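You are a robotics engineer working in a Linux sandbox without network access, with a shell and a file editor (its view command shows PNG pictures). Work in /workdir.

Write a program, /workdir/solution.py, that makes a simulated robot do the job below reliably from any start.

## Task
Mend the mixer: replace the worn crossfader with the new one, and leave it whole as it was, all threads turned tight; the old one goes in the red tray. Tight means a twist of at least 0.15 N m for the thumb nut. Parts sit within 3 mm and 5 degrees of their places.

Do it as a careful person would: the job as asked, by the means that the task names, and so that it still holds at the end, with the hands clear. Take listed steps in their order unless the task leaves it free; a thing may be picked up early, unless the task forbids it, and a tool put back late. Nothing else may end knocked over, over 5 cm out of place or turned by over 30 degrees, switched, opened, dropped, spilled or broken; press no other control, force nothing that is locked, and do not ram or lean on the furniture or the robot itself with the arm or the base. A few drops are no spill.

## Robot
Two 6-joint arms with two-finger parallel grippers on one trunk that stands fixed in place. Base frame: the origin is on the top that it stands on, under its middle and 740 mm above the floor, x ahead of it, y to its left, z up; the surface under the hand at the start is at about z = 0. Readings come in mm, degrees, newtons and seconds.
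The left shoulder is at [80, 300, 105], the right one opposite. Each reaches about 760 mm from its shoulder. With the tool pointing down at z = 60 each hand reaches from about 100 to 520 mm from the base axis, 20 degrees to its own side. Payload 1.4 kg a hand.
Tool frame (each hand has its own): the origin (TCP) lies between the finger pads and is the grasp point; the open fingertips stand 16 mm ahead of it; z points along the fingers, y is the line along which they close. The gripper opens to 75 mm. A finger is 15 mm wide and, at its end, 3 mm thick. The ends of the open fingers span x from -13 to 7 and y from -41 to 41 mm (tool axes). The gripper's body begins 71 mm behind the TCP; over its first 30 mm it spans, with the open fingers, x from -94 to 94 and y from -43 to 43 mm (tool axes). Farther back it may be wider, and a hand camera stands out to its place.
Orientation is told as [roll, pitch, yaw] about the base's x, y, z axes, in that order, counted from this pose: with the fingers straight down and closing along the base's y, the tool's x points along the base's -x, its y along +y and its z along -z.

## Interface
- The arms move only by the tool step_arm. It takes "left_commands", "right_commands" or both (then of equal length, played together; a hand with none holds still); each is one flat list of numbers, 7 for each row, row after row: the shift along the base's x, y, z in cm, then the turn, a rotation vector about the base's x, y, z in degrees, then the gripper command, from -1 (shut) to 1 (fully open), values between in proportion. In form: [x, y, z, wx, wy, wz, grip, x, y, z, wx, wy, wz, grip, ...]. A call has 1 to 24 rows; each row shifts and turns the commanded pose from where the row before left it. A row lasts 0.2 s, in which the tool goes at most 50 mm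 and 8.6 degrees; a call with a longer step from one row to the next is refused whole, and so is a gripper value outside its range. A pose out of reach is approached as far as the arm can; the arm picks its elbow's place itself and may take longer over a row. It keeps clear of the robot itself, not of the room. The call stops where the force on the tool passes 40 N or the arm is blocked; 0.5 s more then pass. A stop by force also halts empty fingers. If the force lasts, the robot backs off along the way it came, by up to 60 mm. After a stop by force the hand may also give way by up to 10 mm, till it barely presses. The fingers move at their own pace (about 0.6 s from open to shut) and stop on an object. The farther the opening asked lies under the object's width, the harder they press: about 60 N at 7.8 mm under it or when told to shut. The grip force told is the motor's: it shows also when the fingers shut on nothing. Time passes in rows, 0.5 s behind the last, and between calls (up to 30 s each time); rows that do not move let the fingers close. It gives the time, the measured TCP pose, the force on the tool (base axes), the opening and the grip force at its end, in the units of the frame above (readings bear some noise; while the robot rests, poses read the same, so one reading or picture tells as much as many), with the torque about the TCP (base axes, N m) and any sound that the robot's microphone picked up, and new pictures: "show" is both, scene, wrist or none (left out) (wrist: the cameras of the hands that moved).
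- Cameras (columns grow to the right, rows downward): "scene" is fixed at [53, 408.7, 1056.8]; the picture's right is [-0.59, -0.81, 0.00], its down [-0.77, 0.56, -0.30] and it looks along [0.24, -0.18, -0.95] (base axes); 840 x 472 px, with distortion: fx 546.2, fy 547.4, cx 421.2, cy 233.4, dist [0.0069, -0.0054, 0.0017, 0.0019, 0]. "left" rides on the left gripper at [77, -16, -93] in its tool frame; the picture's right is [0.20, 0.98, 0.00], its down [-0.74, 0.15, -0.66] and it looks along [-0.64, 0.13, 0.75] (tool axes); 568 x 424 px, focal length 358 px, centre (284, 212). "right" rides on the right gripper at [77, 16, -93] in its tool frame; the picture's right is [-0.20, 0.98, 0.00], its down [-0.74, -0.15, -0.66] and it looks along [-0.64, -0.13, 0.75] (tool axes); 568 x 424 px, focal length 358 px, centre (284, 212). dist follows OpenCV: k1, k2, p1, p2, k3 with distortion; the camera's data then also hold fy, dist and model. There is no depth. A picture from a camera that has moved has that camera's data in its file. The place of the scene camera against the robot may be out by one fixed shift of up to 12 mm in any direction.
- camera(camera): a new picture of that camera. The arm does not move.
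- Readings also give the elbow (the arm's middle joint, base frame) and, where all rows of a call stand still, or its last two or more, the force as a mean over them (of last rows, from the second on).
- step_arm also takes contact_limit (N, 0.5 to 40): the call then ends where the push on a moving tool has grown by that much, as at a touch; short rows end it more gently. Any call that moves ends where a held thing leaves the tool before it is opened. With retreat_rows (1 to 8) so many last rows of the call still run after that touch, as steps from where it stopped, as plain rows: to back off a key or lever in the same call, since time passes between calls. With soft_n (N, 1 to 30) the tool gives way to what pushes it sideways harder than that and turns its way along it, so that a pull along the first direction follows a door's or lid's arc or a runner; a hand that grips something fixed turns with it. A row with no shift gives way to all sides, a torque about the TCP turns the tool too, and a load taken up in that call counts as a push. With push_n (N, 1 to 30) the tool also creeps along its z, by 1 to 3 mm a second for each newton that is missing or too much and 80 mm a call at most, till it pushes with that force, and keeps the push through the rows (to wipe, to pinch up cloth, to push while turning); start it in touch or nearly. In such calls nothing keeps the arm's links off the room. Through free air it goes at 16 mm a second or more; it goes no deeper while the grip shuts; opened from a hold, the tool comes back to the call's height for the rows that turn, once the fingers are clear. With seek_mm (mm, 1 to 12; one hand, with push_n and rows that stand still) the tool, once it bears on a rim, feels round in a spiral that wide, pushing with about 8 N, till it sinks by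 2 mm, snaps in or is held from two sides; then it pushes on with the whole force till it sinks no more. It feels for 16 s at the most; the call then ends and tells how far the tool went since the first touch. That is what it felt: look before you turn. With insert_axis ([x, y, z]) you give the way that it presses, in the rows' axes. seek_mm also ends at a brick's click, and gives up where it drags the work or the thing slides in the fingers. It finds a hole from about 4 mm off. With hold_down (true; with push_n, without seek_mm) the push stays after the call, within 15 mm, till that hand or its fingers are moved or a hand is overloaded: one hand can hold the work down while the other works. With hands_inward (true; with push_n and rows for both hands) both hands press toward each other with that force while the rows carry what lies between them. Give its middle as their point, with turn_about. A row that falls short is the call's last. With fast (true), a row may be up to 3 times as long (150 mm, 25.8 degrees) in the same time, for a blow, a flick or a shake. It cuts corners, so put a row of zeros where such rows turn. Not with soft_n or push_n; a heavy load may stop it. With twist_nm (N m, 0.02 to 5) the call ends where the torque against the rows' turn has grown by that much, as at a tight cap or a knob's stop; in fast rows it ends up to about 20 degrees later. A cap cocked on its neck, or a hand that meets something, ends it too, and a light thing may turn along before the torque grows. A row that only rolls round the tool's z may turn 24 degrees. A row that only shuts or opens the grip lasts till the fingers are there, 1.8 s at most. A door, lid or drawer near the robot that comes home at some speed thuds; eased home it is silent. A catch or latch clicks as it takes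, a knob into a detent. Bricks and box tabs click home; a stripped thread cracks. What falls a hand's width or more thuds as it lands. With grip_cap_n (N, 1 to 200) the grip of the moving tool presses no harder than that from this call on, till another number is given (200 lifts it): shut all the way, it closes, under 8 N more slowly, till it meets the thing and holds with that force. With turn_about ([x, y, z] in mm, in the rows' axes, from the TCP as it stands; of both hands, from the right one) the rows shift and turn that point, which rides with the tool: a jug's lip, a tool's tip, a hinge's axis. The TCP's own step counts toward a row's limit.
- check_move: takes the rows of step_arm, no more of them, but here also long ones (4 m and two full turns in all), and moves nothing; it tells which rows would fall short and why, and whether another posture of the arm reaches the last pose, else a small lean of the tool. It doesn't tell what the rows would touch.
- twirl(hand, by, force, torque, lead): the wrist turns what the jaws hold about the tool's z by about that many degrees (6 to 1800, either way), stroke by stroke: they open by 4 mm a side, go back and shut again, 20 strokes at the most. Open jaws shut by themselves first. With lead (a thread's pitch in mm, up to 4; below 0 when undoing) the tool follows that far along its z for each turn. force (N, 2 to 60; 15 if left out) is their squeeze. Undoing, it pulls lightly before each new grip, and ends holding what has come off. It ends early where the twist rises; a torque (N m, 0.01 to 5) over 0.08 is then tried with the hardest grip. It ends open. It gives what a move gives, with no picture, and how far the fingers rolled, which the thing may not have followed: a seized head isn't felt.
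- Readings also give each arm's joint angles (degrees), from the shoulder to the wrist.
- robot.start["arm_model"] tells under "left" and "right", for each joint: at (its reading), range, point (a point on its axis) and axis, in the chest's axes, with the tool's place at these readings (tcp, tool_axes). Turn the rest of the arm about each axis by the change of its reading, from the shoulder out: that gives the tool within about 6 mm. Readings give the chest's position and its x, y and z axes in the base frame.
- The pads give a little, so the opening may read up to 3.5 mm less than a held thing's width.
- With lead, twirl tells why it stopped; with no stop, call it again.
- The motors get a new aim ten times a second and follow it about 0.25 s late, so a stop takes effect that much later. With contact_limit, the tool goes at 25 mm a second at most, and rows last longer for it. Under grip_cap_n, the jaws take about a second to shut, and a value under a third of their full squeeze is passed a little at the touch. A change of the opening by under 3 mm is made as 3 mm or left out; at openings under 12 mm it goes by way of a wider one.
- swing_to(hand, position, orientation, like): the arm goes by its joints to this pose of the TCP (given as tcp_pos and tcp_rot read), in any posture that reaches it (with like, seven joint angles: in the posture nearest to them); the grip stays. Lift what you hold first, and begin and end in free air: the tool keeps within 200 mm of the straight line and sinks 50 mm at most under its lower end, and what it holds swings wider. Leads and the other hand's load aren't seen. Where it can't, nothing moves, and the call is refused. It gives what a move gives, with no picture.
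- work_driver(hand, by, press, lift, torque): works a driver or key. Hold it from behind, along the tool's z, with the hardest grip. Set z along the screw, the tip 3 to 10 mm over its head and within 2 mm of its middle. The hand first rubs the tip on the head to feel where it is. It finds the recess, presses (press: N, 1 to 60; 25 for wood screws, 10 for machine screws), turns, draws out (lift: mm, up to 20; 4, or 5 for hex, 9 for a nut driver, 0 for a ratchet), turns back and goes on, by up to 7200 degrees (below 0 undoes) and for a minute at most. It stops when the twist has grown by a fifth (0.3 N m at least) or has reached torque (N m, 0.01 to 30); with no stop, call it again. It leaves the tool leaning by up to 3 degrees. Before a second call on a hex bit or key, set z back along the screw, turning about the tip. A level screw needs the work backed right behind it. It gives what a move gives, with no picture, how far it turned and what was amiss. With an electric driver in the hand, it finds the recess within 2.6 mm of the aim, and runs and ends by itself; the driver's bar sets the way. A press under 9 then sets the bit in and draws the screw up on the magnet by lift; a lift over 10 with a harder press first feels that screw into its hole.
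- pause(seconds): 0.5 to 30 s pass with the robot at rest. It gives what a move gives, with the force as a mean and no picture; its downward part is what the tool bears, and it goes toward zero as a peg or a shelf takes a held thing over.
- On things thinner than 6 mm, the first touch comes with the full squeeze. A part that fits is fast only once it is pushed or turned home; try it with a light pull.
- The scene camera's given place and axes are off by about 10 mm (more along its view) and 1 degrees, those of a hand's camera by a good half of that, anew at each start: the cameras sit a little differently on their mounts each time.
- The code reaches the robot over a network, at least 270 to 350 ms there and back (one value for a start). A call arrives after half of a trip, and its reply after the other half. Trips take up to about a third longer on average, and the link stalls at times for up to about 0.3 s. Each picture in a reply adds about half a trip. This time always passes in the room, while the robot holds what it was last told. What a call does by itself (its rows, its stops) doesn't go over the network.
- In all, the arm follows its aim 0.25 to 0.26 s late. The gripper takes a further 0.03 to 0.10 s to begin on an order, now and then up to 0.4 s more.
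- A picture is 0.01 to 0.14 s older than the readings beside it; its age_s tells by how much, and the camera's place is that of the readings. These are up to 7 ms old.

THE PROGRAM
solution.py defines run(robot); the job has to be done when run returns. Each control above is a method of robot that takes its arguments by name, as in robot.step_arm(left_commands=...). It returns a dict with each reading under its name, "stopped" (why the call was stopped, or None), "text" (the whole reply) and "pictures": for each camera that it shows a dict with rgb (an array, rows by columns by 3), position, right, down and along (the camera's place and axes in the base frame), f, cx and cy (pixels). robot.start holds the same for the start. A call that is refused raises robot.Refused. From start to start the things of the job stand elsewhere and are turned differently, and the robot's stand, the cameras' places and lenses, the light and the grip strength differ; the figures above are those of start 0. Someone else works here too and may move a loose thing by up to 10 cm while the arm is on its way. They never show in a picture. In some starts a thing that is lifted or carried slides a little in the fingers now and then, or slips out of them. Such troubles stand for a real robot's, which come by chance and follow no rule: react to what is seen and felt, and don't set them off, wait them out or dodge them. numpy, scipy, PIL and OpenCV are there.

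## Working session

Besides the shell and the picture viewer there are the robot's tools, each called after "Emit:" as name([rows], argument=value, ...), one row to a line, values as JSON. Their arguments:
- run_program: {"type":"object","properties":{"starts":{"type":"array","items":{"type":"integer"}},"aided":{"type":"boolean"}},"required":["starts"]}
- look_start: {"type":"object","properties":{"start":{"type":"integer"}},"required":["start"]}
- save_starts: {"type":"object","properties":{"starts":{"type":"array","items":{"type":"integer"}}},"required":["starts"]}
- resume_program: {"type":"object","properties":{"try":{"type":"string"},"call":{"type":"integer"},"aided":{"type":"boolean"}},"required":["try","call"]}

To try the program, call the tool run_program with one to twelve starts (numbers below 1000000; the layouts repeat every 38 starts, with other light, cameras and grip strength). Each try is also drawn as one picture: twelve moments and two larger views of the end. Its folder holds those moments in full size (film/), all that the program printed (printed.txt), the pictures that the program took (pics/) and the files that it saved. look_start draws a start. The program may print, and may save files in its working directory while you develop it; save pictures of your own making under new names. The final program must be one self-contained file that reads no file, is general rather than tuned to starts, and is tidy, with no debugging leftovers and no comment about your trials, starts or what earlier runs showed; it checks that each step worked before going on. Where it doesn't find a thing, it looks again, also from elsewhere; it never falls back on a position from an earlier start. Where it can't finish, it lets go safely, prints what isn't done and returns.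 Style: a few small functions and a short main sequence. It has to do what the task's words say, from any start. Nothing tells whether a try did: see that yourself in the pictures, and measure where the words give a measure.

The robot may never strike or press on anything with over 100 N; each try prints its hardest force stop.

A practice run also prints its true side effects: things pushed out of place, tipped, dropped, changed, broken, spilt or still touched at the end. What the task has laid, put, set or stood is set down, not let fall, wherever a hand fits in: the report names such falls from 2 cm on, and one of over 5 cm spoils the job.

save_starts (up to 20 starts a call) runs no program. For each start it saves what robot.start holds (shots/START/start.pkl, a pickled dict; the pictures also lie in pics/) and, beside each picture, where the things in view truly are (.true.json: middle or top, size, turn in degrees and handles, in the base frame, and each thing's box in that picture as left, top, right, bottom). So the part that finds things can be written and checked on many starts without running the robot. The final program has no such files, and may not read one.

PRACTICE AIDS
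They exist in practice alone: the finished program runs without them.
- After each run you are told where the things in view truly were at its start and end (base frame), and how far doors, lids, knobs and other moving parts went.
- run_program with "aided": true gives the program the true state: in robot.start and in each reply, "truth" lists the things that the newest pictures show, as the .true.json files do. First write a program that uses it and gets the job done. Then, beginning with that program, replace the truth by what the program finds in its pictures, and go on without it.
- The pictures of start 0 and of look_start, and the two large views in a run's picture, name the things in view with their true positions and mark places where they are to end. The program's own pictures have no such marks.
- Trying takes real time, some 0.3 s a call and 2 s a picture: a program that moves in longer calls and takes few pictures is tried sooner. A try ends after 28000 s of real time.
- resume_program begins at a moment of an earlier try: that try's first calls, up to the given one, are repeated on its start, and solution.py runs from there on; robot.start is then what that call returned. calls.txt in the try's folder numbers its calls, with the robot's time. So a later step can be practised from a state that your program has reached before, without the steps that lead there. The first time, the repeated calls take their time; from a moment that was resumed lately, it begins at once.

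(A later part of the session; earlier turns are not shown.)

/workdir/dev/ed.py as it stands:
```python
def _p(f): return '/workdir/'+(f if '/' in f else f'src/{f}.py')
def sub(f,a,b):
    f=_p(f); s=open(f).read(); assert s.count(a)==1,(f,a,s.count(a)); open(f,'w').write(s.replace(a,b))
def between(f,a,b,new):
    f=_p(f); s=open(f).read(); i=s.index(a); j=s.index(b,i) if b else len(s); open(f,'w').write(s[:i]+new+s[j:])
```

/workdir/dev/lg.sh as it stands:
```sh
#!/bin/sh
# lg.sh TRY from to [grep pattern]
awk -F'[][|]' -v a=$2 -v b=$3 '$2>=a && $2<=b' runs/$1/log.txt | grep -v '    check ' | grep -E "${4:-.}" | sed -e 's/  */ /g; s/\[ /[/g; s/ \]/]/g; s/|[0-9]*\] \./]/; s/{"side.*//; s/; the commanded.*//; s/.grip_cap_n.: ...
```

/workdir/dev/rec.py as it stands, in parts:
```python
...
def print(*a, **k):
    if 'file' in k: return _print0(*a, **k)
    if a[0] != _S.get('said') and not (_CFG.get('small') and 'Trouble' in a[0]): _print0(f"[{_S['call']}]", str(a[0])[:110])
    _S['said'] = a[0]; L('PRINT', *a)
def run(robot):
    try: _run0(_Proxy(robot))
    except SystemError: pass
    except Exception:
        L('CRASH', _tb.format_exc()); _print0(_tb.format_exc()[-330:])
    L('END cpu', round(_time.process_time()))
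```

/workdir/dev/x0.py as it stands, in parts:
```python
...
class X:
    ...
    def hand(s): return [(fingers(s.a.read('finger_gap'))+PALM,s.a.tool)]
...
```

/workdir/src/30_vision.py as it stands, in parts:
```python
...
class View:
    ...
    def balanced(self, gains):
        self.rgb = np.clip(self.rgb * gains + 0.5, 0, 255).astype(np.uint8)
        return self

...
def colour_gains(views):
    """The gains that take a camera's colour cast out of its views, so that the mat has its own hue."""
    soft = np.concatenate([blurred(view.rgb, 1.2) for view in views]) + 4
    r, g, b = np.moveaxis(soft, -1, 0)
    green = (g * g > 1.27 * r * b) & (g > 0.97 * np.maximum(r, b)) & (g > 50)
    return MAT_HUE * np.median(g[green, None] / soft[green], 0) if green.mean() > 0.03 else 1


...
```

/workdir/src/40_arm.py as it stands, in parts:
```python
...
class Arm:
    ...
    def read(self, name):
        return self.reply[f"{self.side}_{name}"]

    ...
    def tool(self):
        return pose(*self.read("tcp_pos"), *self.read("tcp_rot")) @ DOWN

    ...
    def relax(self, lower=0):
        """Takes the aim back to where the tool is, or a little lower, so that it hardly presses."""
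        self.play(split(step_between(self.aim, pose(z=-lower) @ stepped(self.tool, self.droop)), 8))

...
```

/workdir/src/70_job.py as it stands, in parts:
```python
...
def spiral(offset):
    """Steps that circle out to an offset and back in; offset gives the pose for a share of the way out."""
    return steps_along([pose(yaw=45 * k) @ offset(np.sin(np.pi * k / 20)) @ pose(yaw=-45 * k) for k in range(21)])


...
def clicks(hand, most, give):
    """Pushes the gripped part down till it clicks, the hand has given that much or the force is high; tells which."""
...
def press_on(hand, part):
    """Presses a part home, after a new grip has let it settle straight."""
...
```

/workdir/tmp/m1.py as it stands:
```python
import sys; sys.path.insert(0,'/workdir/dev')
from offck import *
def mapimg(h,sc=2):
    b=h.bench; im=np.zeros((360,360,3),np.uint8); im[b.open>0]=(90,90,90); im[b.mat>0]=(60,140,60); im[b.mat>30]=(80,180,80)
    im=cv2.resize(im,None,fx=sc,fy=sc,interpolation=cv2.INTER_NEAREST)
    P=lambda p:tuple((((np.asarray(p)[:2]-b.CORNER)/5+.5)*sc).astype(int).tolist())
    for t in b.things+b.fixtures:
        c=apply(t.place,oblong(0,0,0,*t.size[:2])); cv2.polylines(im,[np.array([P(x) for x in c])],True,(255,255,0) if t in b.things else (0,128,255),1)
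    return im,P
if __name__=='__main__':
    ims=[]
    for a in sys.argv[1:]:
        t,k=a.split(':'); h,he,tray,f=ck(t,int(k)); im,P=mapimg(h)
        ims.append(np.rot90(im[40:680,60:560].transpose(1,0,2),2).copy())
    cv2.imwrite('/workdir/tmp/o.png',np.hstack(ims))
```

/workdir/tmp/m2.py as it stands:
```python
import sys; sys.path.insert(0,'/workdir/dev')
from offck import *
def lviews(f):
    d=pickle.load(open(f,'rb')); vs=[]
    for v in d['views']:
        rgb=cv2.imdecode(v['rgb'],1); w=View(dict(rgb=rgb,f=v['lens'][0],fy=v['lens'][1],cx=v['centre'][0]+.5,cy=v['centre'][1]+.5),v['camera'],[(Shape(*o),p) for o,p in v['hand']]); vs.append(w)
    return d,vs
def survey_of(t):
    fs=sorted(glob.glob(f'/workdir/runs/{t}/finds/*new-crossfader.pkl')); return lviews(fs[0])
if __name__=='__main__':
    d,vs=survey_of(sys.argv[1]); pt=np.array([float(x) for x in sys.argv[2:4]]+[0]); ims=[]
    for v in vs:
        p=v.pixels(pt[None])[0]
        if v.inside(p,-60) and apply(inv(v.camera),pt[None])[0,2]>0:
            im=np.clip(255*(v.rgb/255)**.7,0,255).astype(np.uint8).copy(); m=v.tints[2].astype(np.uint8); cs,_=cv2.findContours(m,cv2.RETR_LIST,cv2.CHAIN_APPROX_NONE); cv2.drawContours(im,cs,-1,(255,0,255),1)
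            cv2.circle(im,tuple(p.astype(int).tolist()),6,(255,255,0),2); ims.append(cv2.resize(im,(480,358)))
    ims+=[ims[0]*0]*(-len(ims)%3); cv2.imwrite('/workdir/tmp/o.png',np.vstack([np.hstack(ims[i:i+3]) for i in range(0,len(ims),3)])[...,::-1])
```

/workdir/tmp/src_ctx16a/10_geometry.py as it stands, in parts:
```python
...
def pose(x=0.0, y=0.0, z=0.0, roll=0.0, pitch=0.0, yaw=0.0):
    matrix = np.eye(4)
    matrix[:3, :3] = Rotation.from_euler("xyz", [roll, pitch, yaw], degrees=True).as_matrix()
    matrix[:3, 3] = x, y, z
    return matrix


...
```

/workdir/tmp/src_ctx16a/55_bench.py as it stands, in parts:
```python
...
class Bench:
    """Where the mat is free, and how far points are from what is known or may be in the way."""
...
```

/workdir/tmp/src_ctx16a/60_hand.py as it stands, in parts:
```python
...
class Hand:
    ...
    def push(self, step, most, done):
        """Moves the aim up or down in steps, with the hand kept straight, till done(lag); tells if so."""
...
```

```bash
cd /workdir && cat > tmp/ed85.py <<'E'
import sys; sys.path.insert(0,'/workdir/dev')
from ed import *
between('70_job','def clicks(hand, most, give):','def press_on(','''def clicks(hand, most, give):
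    """Pushes the gripped part down, and rocks it under the push if need be; tells whether it clicked home."""
    arm, floor = hand.arm, hand.arm.tool[2, 3] - give
    hand.push(-5, most, lambda lag: "snap" in arm.sounds or arm.tool[2, 3] < floor or arm.read("ft_force")[2] > 30)
    for step in spiral(lambda share: pose(pitch=4 * share)):
        if "snap" not in arm.sounds:
            arm.run([step])
    arm.relax()
    return "snap" in arm.sounds


''')
E
python3 tmp/ed85.py; cat > tmp/q9.py <<'E'
import sys; sys.path.insert(0,'/workdir/tmp')
import m8
from m8 import *
def fresh2(t):
    d,vs=survey_of(t); h,he,tray,f=ck(t,0)
    L,R=vs[1:5],vs[5:9]; gl,gr=colour_gains(L),colour_gains(R)
    own=gl if h.arm.side=='left' else gr; oth=gr if h.arm.side=='left' else gl
    for k,v in enumerate(vs):
        v.balanced(colour_gains([v]) if not v.hand else gl if 1<=k<5 else gr if 5<=k<9 else oth if k==10 else own)
    print(t,gl,gr,colour_gains([vs[0]]))
    for x in (h,he): x.bench=Bench(vs,x.bench.things,x.bench.fixtures)
    return h,he,tray,f,d
m8.fresh=fresh2
from multiprocessing import Pool
ims=Pool(2).map(m8.dry,sys.argv[1:]); cv2.imwrite('/workdir/tmp/o.png',np.hstack(ims))
E
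python3 tmp/q9.py 049_start347 049_start375 049_start367 049_start354; W=170 sh dev/lg.sh 049_start345 310 360 'plan|PRINT|locate|STEP'; W=150 sh dev/lg.sh 049_start370 56 76
```

```text
049_start375 [0.88 1.   1.09] [0.97 1.   1.02] [1. 1. 1.]
049_start375 46 l10>[210   5] l30>[159  23] left c 0 right  0 red ca 0 left n 0/135 right  0/135 face p 0 margin 47/46
049_start354 [1.03 1.   0.97] [1.07 1.   0.93] [1. 1. 1.]
049_start354 39 l10>[448 472] l30>[377 500] left c 0 right  0 red ca 0 left n 0/135 right  10/135 face p 0 margin 48/49
049_start347 [0.87 1.   1.04] [1.03 1.   0.94] [1. 1. 1.]
049_start347 30 l0>[250 -15] l30>[178  42] left c 0 right  0 red ca 0 left n 0/135 right  10/135 face p 0 margin 49/46
049_start367 [1.03 1.   0.92] [1.02 1.   1.  ] [1. 1. 1.]
049_start367 82 r30>[-137 -179] left c 10 right  10 red ca 10 left n 20/135 right  0/135 face p 0 margin 49/35
[310|1001] locate worn crossfader at [382.1 474.6 3.5] up [-0.1 0. 1.] hd -173 truth []
[310|1001] STEP 8 press_on new crossfader 
[314|1001] plan new crossfader w19.1 lean10 to [255.8 157.8 37.7] roll -62->-77
[317|1016] locate new crossfader at [243.2 364.8 12.] up [0. -1. -0.] hd -79 truth []
[317|1016] PRINT Trouble: there is no way to move the new crossfader.
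[323|1030] locate new crossfader at [246.7 362. 16.] up [-0. -1. 0.] hd -80 truth []
[329|1030] plan new crossfader w21.4 lean0 to [157.2 530.6 10.] roll -66->41
[332|1053] locate new crossfader at [244.5 366.2 10.3] up [0. -1. -0.] hd -79 truth []
[339|1073] plan new crossfader w21.4 lean0 to [157.2 530.6 10.] roll -66->41
[352|1098] locate new crossfader at [158. 533.1 9.6] up [-0. -1. -0.] hd -165 truth []
[356|1098] plan new crossfader w7.8 lean30 to [217.4 578.5 2.8] roll 107->31
[360|1121] locate new crossfader at [164. 529.1 16.6] up [-0. -1. -0.] hd -165 truth []
[56] l 1 d [0. 0. -5.] [0.1 0. 0.] -> [297. 248.1 20.1] [-0.2 1.4 30.] gap 21.1 F [0.6 -0.5 5.1] Tz 0.03 
[57] l 1 d [0. 0. -5.] [0. 0.1 -0.1] -> [297.1 248.1 19.7] [-0.2 1.4 30.] gap 21.1 F [0.7 0.4 8.] Tz 0.03 
[58] l 1 d [1.8 0. 7.2] [-0.2 -0.2 0.5] -> [296.7 248.5 20.2] [-0.2 1.5 30.] gap 21.1 F [-0.7 -0.2 1.9] Tz 0.02 
[59] l 1 d [0. 0. 0.] [0. 0. 0.] -> [297.1 248.1 19.6] [-0.3 1.3 30.] gap 39.1 F [0.1 0.2 1.2] Tz 0.01 
[60] l 6 d [0.5 0. 50.] [0. 0. 0.] -> [297.1 248.5 64.7] [0.1 1.9 30.] gap 39.1 F [0.2 0.1 -0.8] Tz -0.02 PIC 
[60|170] find new crossfader 1 (array([288.9, 231.4, 10.3]), 30, np.float64(0.0))
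[60|170] locate new crossfader at [288.9 231.4 10.3] up [-0. -1. 0.] hd 30 truth []
[64|170] plan new crossfader w7.8 lean30 to [520. 457. 2.8] roll -96->-77
[66] l 24 d [-28.1 16.7 16.1] [-32. 7.2 87.7] -> [270. 264.1 82.3] [0.8 29.8 120.7] gap 26.2 F [-1.3 -0.2 0.2] Tz -0.05 
[67] l 5 d [0.8 0. 0.8] [-0.1 -0.9 -0.2] -> [270.4 264.5 83.] [0.4 30.1 120.3] gap 26.2 F [0. -0.3 -0.5] Tz 0.03 PIC 
[67|185] find new crossfader 1 (array([286.9, 233.4, 4.1]), 30, np.float64(0.0))
[67|185] locate new crossfader at [286.9 233.4 4.1] up [0. -1. 0.] hd 30 truth []
[68] l 15 d [-9.2 12.9 -46.] [0.4 -0.6 0.2] -> [261.4 277.6 38.2] [-0.6 30.1 120.1] gap 26.2 F [-0.6 0.2 -0.2] Tz -0.02 PIC 
[68|190] track new crossfader True q=0.83 moved [-4.5 -3. 1.7 1. -1.7 -0.3] miss [21. -47.2 -32.4]
[69] l 13 d [1.3 -14. -21.1] [1.1 -1.5 -0.4] -> [272.4 269.7 25.9] [-6.4 29.8 116.6] gap 26.0 F [-2.6 -0.9 11.9] Tz 0.24 PIC 
[69|194] track new crossfader True q=0.84 moved [1.3 -1.5 -1.4 0.2 -0.3 0.1] miss [11.3 -40.7 -21.5]
[70] l 12 d [-9. -7.7 -9.6] [-1.4 2.5 0.3] -> [274.1 268.7 22.6] [-7.1 29.4 116.6] gap 25.9 F [-4.5 -0.2 17.6] Tz 0.33 PIC 
[70|198] track new crossfader True q=0.81 moved [0.3 -0.8 -1.5 -0. 0.1 -1.1] miss [10. -40.6 -19.7]
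[71] l 12 d [-9.9 -7.2 -6.5] [-2.1 2.9 -1.] -> [274.5 267. 21.9] [-6.5 29.9 115.7] gap 25.9 F [-5.9 -0.6 24.8] Tz 0.48 PIC 
[71|202] track new crossfader True q=0.85 moved [-0.2 -2.9 -1.5 -0. 0.2 -1.2] miss [9.4 -41.8 -20.5]
[72] l 12 d [-10.4 -7.7 -6.9] [-1.3 2.9 -1.1] -> [274.3 265. 19.9] [-6.3 29.5 115.1] gap 25.8 F [-7.8 0.3 30.7] Tz 0.68 PIC 
[72|206] track new crossfader True q=0.82 moved [-0.9 -1.5 -1.2 -0. 0.1 -0.3] miss [8.6 -41.4 -19.6]
[72|206] PRINT Trouble: the fingers do not get around the new crossfader.
[73] l 1 d [0. 0. 0.] [0. 0. 0.] -> [275. 264.7 20.1] [-6.5 29.7 114.9] gap 25.9 F [-6.4 0.2 30.9] Tz 0.62 
[75] l 5 d [8.1 3.3 46.7] [0. 0. 0.] -> [239.6 246.4 37.5] [8. 28.9 121.9] gap 26.2 F [0.3 1. -0.2] Tz -0.06 PIC 
```

View /workdir/tmp/o.png

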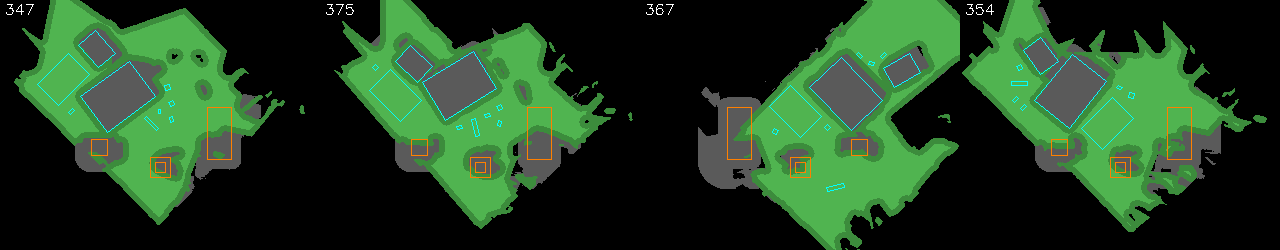

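```bash
cd /workdir; cat src/60_hand*; df -h /workdir | tail -1; du -sh runs
```

```text
# ---------------------------------------------------------------- taking and setting down

HOVER = 60
FIRM, CLOSE, NEAR, ROUGH = ((3, 3, 0.2, 0.4), 8), ((3, 3, 1, 1.5), 8), ((5, 4, 2, 4), 20), ((15, 10, 3, 4), 44)


def hand_points(gap):
    """Points on the outside of the hand and wrist, in the tool's frame; the first four are its tips."""
    tips, roots = [(x, gap / 2 + 3, 16) for x in (-6.5, 6.8)], [(x, gap / 2 + 25, -66) for x in (-78, 6.8)]
    body = [(side * x, y, -71) for side in (-1, 1) for x, y in ((94, 14), (94, 43), (63, 43), (32, 43))]
    wrist = [(100, 35, -115), (-85, 35, -170), (0, 35, -170), (-44, 35, -250)]
    side = np.r_[np.linspace(tips, roots, 5).reshape(-1, 3), body, wrist]
    return np.stack([side, side * (1, -1, 1)], 1).reshape(-1, 3)


class Hand:
    """Plans grips and routes for one arm, measures things with its camera and knows what it holds."""

    def __init__(self, arm, bench, mixer):
        self.arm, self.bench, self.mixer = arm, bench, mixer
        self.held = self.grip = self.as_taken = self.in_hand = self.helper = None
        self.barred, self.shunned, self.vain_looks, self.doubts = [], [], 0, 0

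    def place_of(self, thing):
        if thing is self.held:
            return self.arm.tool @ self.in_hand
        return self.mixer.place @ pose(z=thing.raised) @ thing.seat if thing in self.mixer.parts else thing.place

    def seats(self, thing):
        return Site(np.array([thing.seat @ pose(yaw=turn) for turn in thing.turns]), 0, self.mixer)

    def spots(self, thing, rest=UPRIGHT, skipped=None):
        """The places on the mat for a thing; those in the room that the face plate will need count less."""
        plate = self.mixer.plate
        site = self.bench.spots(thing, rest, self.arm.base, apply(self.mixer.place, (0, -75, 0)), skipped)
        kept = thing is not plate and plate in self.mixer.parts and self.best(plate, self.spots(plate, skipped=thing))
        if kept:
            off_plate = outside(apply(site.places, thing.points), kept[1], plate.size).min(-1)
            site.bonus[:] -= np.interp(off_plate, (15, 25, 50), (120, 40, 0))
        return site

    def site_of(self, thing):
        if thing in self.mixer.parts:
            return Site(thing.seat[None], 0, self.mixer)
        host = self.bench.under(thing)
        place = inv(host.place) @ thing.place if host else thing.place if thing.askew else thing.levelled
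        return Site(place[None], 0, host)

    def tools(self, site, grip):
        """The hand's poses for a grip at a site's places; for a nut on its stud, all through a stroke."""
        turns = np.linspace(0, -grip.stroke, 4) if site.host is self.mixer and grip.stroke else [0]
        places = site.host.levelled @ site.places if site.host else site.places
        return np.array([places @ pose(yaw=turn) @ grip.pose for turn in turns])

    def reach(self, tools, site):
        """How well the arm reaches the poses of a grip, and rises from them; -inf where it can't."""
        slack = [self.arm.slack(pose(z=lift) @ tools) for lift in (0, 20, 45, 75)]
        spare = np.min([*slack[0], *slack[1], slack[2][0] + 4 if site.host else slack[1][0]], 0) - 2
        usable = (spare > 0) & (tools[0, :, 2, 2] < -0.66) & (self.arm.off_mast(tools[0]) > 60)
        for barred in self.barred:
            apart = apply(tools[[0, -1]], np.eye(3) * 100) - apply(barred, np.eye(3) * 100)
            usable &= norm(apart, axis=-1).max((0, 2)) > 15
        scores = np.interp(spare, (0, 5, 25), (0, 15, 18)) + np.clip(slack[2][0], -6, 0) + np.clip(slack[3][0], -3, 3)
        return np.where(usable, scores, -np.inf)

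    def clearance(self, thing, site, grip, tools):
        """How well the open hand keeps off all else at the poses of a grip; -inf where it may touch."""
        bench, points = self.bench, apply(tools, hand_points(grip.opening))
        body_room = bench.room(points[..., 16:, :], [thing])
        comfort = np.minimum(bench.comfort(points, [thing, site.host]), 2 * body_room - 8)
        comfort = np.where(points[..., 4:, 2].min(-1) < 6, -1, comfort + 3 * (grip.play < Grip.play))
        crowding = np.interp(bench.room(points, bench.things), (0, 70), (25, 0))
        if not site.host:
            crowding += np.interp(bench.least(bench.open, points), (-80, -20, 50), (70, 25, 0))
        return np.where(comfort > 0, comfort - crowding, -np.inf).min(0)

    def rate(self, thing, site, grip):
        """How well the hand can hold a thing with this grip at a site's places; -inf where it can't."""
        tools = self.tools(site, grip)
        scores = self.reach(tools, site) + site.bonus - 0.25 * grip.lean
        usable = scores > -np.inf
        scores[usable] += self.clearance(thing, site, grip, tools[:, usable])
        scores -= 8 * sum(norm(tools[0, :, :2, 3] - point, axis=-1) < 70 for point in self.shunned)
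        if site.host is self.mixer:
            in_sight = apply(tools, [(-130, 0, 0)])[..., 0, :2]
            scores -= 0.06 * norm(in_sight - self.mixer.place[:2, 3], axis=-1).mean(0)
        return scores

    def cramping(self, thing, grip):
        """What it costs that the mixer hides a loose small part, or that its fittings are near the fingers."""
        place = inv(self.mixer.place) @ thing.place
        place[2, 3] += 61 * (self.bench.under(thing) is self.mixer) - apply(place, thing.points)[:, 2].min()
        sight = np.linspace(apply(place, thing.points).mean(0), (place @ grip.pose @ self.arm.mount)[:3, 3], 30)
        points = apply(place @ grip.pose, hand_points(grip.opening))
        room = self.mixer.off_fittings(np.linspace(points[:4], points[4:8], 5))
        hidden = outside(sight, UPRIGHT, (220, 300, 60)).min() < 0
        return np.inf if hidden or room < 1 else np.interp(room, (1, 8), (15, 0))

    def ease(self, thing, grip):
        """How well the hand can take a thing from where it is."""
        score = self.rate(thing, self.site_of(thing), grip)[0] - grip.cost
        if score > -np.inf and thing.small and thing in self.bench.things:
            score -= self.cramping(thing, grip)
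        return score

    def before(self, thing, site, later):
        """A site whose places also count by how well the thing can go on from them to a later one."""
        site, later = site.thinned(3000), later.thinned(1500)
        bonus = np.full(len(site.places), -np.inf)
        ways = thing.grips_at(site.places[0]) if len(bonus) else ()
        for grip in (grip for grip in ways if grip.lean < 40 and grip.cost < 25):
            onward = self.rate(thing, later, grip).max(initial=-np.inf)
            if onward > -np.inf:
                bonus = np.maximum(bonus, onward + self.rate(thing, site, grip))
        return Site(site.places[bonus > -np.inf], bonus[bonus > -np.inf], None)

    def best(self, thing, site):
        """The grip and the place of a site that suit each other best, or None."""
        if thing is self.held:
            ways = [(0, self.grip)]
        else:
            ways = [(self.ease(thing, grip), grip) for grip in site.grips or thing.grips_at(self.place_of(thing))]
        best, limit = (-np.inf, None), 46 + np.max(site.bonus, initial=-99)
< truncated lines 177-260 >
...ree_joints()
        options, points = [arm.tool], hand_points(arm.opening)
        for across in (30, 60, 90):
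            ring = [pose(*shift) @ arm.tool for shift in circle(0, 0, 8, across, 8)]
            options += sorted(ring, key=lambda tool: -self.bench.room(apply(tool, points)))
        free = (tool for tool in options if arm.slack(tool) > 0 and arm.reaches([tool], [self.above(tool, 100)]))
        goal = next(free, options[0])
        if goal is not options[0]:
            arm.follow([goal], pace=8)

    def travel(self, goal):
        """Goes to a pose, and ends with a picture; where the arm falls short, it plans anew from there."""
        for tries_left in (2, 1, 0):
            path = self.route(goal)
            if path is None:
                raise Trouble("the robot's body is in the way")
            try:
                return self.arm.follow(path, look=True, settle=True)
            except Trouble:
                if self.arm.hitch is not FELL_SHORT or not tries_left:
                    raise
                self.get_free()

    @property
    def resting(self):
        return not self.held and norm(self.arm.tool - self.arm.lookout(0)) < 15

    def rest(self):
        if not self.resting:
            self.travel(self.arm.lookout(0))

    def surroundings(self, skipped, sought=False):
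        """The shapes and places of the things that may hide a thing; what it lies on only counts while it is sought."""
        host = skipped in self.bench.things and not sought and self.bench.under(skipped)
        things = [thing for thing in [*self.bench.things, self.held] if thing not in (None, skipped, host)]
        return [(thing.shape, self.place_of(thing)) for thing in things]

    def track(self, thing, scope=CLOSE, least=0.2):
        """Measures a loose thing, or the mixer at a part's seat, near where it was; a small one keeps its level."""
        subject, centre = (thing, UPRIGHT) if thing in self.bench.things else (self.mixer, thing.seat)
        doubt = np.multiply(scope[0], (1, 0.03 if subject.small else 1, 1, 1))
        view, others = self.arm.view(), self.surroundings(subject)
        place, score = measure(view, subject, subject.place, doubt, others, scope[1], centre)
        if score > least:
            subject.place = place
        return score > least

    def may_lie(self, thing, place):
        """Whether a thing can be at a place. A small part is not mistaken for another one, or for a rib or a knob."""
        points, others = apply(place, thing.points), [other for other in self.bench.things if other is not thing]
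        moved = np.inf if thing.lost else norm((place - thing.place)[:2, 3])
        if thing.small:
            x, y, z = apply(inv(self.mixer.place), points.mean(0))
            twins = [self.place_of(other) for other in others + self.mixer.parts if other.small]
            if any(norm((place - twin)[:2, 3]) < (14 if thing.lost else min(moved, 38)) for twin in twins):
                return False
            if abs(x) < 110 and abs(y) < 150:
                return 50 < z < 88 and (thing.lost or moved < 15)
        on_mat = abs(points[:, 2].min()) < 30 and self.bench.least(self.bench.mat, points[:, None]).max() > 0
        return moved < 25 + thing.size.max() or on_mat or any(other.distance(points).min() < 10 for other in others)

    def proof_needed(self, thing, place):
        """The score that a sighting needs. A lost part has to show clearly at first, most of all on the mixer."""
        if not self.may_lie(thing, place):
            return np.inf
        if not (thing.lost and thing.small) or norm(apply(place, thing.points).mean(0) - thing.middle) < 15:
            return 0.2
        looks, scores = ((12, 24), (0.45, 0.27)) if place[2, 3] > 40 else ((0, 5), (0.36, 0.22))
        return np.interp(self.vain_looks, looks, scores)

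    def refresh(self, view):
        """Measures anew all that shows in a view, so that none of it is taken for a lost part."""
        for thing in self.bench.things:
            if not thing.lost and view.inside(view.pixels(apply(thing.place, thing.points))).any():
                place, score = home_in(view, thing, thing.place, self.surroundings(thing))
                thing.place = place if score else thing.place

    def locate(self, thing, from_here=True):
        """Finds a loose thing again, from here or else from elsewhere."""
        old = thing.place
        for count, view in enumerate(self.views_of(old[:3, 3], from_here)):
            thing.lost |= count > 2 and thing.seat is not None
            if thing.lost and thing.small:
                self.refresh(view)
            place = find([view], thing, self.surroundings(thing, thing.lost), partial(self.proof_needed, thing))
            if place is not None:
                turns = thing.turns if abs(place[2, 2]) > 0.9 else [0]
                alike = [place @ pose(yaw=turn) for turn in turns]
                thing.place = min(alike, key=lambda new: norm(new[:3, :3] - old[:3, :3]))
                return
            self.vain_looks += 1
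        raise Trouble(f"the {thing.name} is not to be seen")

    def views_of(self, point, from_here):
        """Views from here, from around a point, and then from all round the arm's foot."""
        if from_here:
            yield self.arm.view()
        self.arm.opening = self.arm.opening if self.held else 75
        swing, radius = self.arm.bearing(point)
        shifts = (110, 0), (170, 60), (170, -60), (50, 70), (50, -70)
        around = [(np.degrees(aside / radius), radius - nearer) for nearer, aside in shifts]
        for turn, reach in [*around, *product((30, 65, 100, -30, -65, -100), (120, 270))]:
            lookout = self.arm.lookout(swing + turn, np.clip(reach, 120, 290))
            clear = self.bench.least(self.bench.open, apply(lookout, hand_points(75))) > 0
            path = (clear or reach <= 120 or (turn, reach) in around) and self.route(lookout)
            if path:
                self.arm.follow(path, look=True, settle=True)
                yield self.arm.view()

    def inspect(self):
        """Measures how the held thing sits in the fingers, whose shadow hides what is printed on it."""
        view, shape = self.arm.view(), (self.held.body or self.held.shape).at(self.as_taken)
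        others = view.hand + self.surroundings(self.held)
        for search, least in ((0, 0.4), (30, 0.5)):
            place, quality = fit(view, shape, self.arm.tool, self.held.slip, others, search, 100)
            if quality > least:
                self.in_hand = inv(self.arm.tool) @ place @ self.as_taken
                return

    def deepen(self, depth):
        """Takes note that the held thing hangs that much lower than it seemed to, on the same line of sight."""
        sight = self.in_hand[:3, 3] - self.arm.mount[:3, 3]
        self.as_taken = self.in_hand = pose(*sight * depth / -(self.arm.tool[2, :3] @ sight)) @ self.in_hand

    def confirm(self, thing):
        """Measures a loose thing or a part's seat anew; tells whether it is about where it was.

        Where a corner of the mixer shows too little, the whole is sought from farther off; then less will do.
        """
        subject = thing if thing in self.bench.things else self.mixer
        old, tool = subject.place, self.arm.tool
        if subject is not self.mixer:
            self.locate(subject)
        elif self.track(thing, ROUGH, max(0.32 - 0.06 * self.doubts, 0.2)):
            self.doubts = 0
        else:
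            self.doubts += 1
            self.locate(subject, from_here=False)
        change = step_between(old, subject.place)
        return norm(change[:2]) < 20 and norm(change[3:]) < 15 and norm(self.arm.tool - tool) < 2

    def hover(self, thing, tool, height=HOVER):
        """Brings the hand over a pose on a thing; tells whether the thing is about where it was."""
        self.travel(self.above(self.place_of(thing) @ tool, height))
        return self.confirm(thing)

    def reaches_for(self, thing, site):
        """Brings the open hand over a thing that is to go to a site; tells whether the grip suits it as it lies."""
        self.grip = self.plan(thing, site)[0]
        self.arm.opening = self.grip.opening
        if not self.hover(thing, self.grip.pose):
            return False
        if thing.lost:
            return self.ease(thing, self.grip) > -np.inf
        return self.arm.slack(pose(z=20) @ self.place_of(thing) @ self.grip.pose) > -1

    def approach(self, thing, site):
        if not any(self.reaches_for(thing, site) for _ in range(4)):
            raise Trouble(f"the {thing.name} is never where it was")
        return self.grip

    def feel_level(self, thing, grip):
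        """Touches the mat on both sides of a small thing, to learn how far from the camera it was seen.

        The hand is never quite level, so one finger touches a little early.
        """
        sight = apply(thing.place, (0, 0, 10)) - (self.arm.tool @ self.arm.mount)[:3, 3]
        self.arm.follow([pose(z=18) @ thing.place @ grip], settle=True, pace=12)
        if not self.push(-5, 70, lambda lag: lag > 8):
            raise Trouble(f"there is nothing under the {thing.name}")
        level = apply(self.arm.tool, hand_points(self.arm.opening)[:4])[:, 2].min() - 1.3
        thing.place = pose(*sight * (level - thing.level) / sight[2]) @ thing.place
        self.arm.relax(-6)

    def close_in(self, thing, grip, height=25):
        """Brings the open fingers around a thing, from a height, till they get no closer."""
        misses = [np.inf]
        for back in (height, 0, 0, 0, 0):
            self.arm.follow([self.place_of(thing) @ grip @ pose(z=-back)], look=True, settle=True, pace=12)
            if not self.track(thing, NEAR if back else CLOSE):
                raise Trouble(f"the {thing.name} is not where it was")
            miss = step_between(self.arm.tool, self.place_of(thing) @ grip)
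            misses.append(norm(miss[:3]))
            if (misses[-1] < 1.3 and norm(miss[3:]) < 2) or (len(misses) > 3 and 0.8 * misses[-2] < misses[-1] < 4):
                break
        if min(misses[-2:]) > 4:
            raise Trouble(f"the fingers do not get around the {thing.name}")

    def shut(self, thing, grip):
        """Shuts the fingers, which square the thing up and centre it between them."""
        offset = to_twist(inv(self.arm.tool) @ self.place_of(thing) @ grip.pose)
        self.grip, self.as_taken = grip, to_pose(offset * (1, 0, 1, 0, 1, 0)) @ inv(grip.pose)
        self.arm.set_opening(0, grip_cap_n=200)
        if not self.grips_it():
            raise Trouble(f"the fingers missed the {thing.name}")

    def grips_it(self):
        gap = self.arm.read("finger_gap")
        return self.arm.opening == 0 and gap > 4 and abs(gap - self.grip.width) < self.grip.leeway

    def hold(self, thing):
        (self.mixer.parts if thing in self.mixer.parts else self.bench.things).remove(thing)
        self.held, self.in_hand, thing.lost, self.vain_looks = thing, self.as_taken, False, 0

    def pick_up(self, thing, site):
        self.take(thing, self.approach(thing, site))

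    def take(self, thing, grip):
        if thing.small:
            self.feel_level(thing, grip.pose)
        self.close_in(thing, grip.pose, 8 if thing.small else 25)
        self.shut(thing, grip)
        self.hold(thing)
        self.arm.follow([self.above(self.arm.tool, 45 + thing.sag)], pace=10)

    def push(self, step, most, done):
        """Moves the aim up or down in steps, with the hand kept straight, till done(lag); tells if so."""
        arm, start = self.arm, self.arm.tool
        for aim in np.arange(step, np.sign(step) * (most + 1), step):
            ran = arm.play([np.r_[0, 0, step, np.clip(0.8 * step_between(arm.tool, start)[3:], -1, 1)]])
            if done(0 if arm.hitch is FELL_SHORT else abs(aim - (arm.tool[2, 3] - start[2, 3]))):
                return True
            if not ran:
                raise Trouble(arm.hitch)
        return False

    def let_go(self, seated=False):
        """Opens the fingers, rises and takes a picture."""
        if self.held:
            self.held.place = self.place_of(self.held)
            (self.mixer.parts if seated else self.bench.things).append(self.held)
            self.held = None
        if self.arm.opening == 0:
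            self.arm.set_opening(max(self.grip.width, self.arm.read("finger_gap")) + self.grip.play)
        self.arm.follow([self.above(self.arm.tool, 50)], look=True, pace=12)

    def carry(self, site):
        """Brings the held thing over the best of a site's places, and gives that place."""
        for _ in range(4):
            place, old = self.plan(self.held, site)[1], site.frame
            self.travel(self.above(old @ place @ inv(self.in_hand), 50))
            self.inspect()
            target = self.held if site.host is self.mixer else site.host
            if target in (None, self.mixer.plate) or self.confirm(target):
                return place
        raise Trouble(f"the {site.host.name} is never where it was")

    def lower(self):
        """Lets the held thing down till something bears it, lets go, and looks how it lies."""
        thing = self.held
        if not self.push(-5, 160, lambda lag: lag > 8 + thing.sag):
            raise Trouble(f"there is nothing under the {thing.name}")
        self.arm.relax(3 + thing.sag)
        self.let_go()
        thing.place = pose(z=thing.level) @ thing.levelled
        self.locate(thing)

    def set_down(self, site):
        place = self.carry(site)
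        self.arm.follow([self.above(site.frame @ place @ inv(self.in_hand), 18 + self.held.sag)], settle=True, pace=12)
        self.lower()

    def put_aside(self):
        """Sets the held thing down on the mat, or right here if the arm gets to no free place."""
        self.held.place = self.place_of(self.held)
        site = self.spots(self.held, self.held.rest)
        if self.choose(self.held, site):
            return self.set_down(site)
        self.lower()

    def distrust(self, thing):
        """Makes the last grip dearer, and those that close along the same line, and the place of the hand."""
        self.shunned.append(self.arm.tool[:2, 3])
        for grip in [*thing.grips, *thing.side_grips, *thing.rescue_grips] if self.grip else ():
            grip.cost += 3 * (grip is self.grip) + 3 * (abs(grip.pose[:3, 1] @ self.grip.pose[:3, 1]) > 0.9)

    def recover(self, thing):
        """Gets clear after a step went wrong; puts down what the fingers hold, or else looks for the thing."""
        self.arm.relax()
        self.get_free()
        if self.held and self.grips_it():
            self.arm.follow([self.above(self.arm.tool, 30)], pace=8)
            return self.put_aside()
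        fell = thing is self.held
        thing.lost |= fell
        self.let_go()
        if thing in self.bench.things:
            self.locate(thing, from_here=fell)
/dev/vda        252G  6.9G   75G   9% /
5.2G	runs
```

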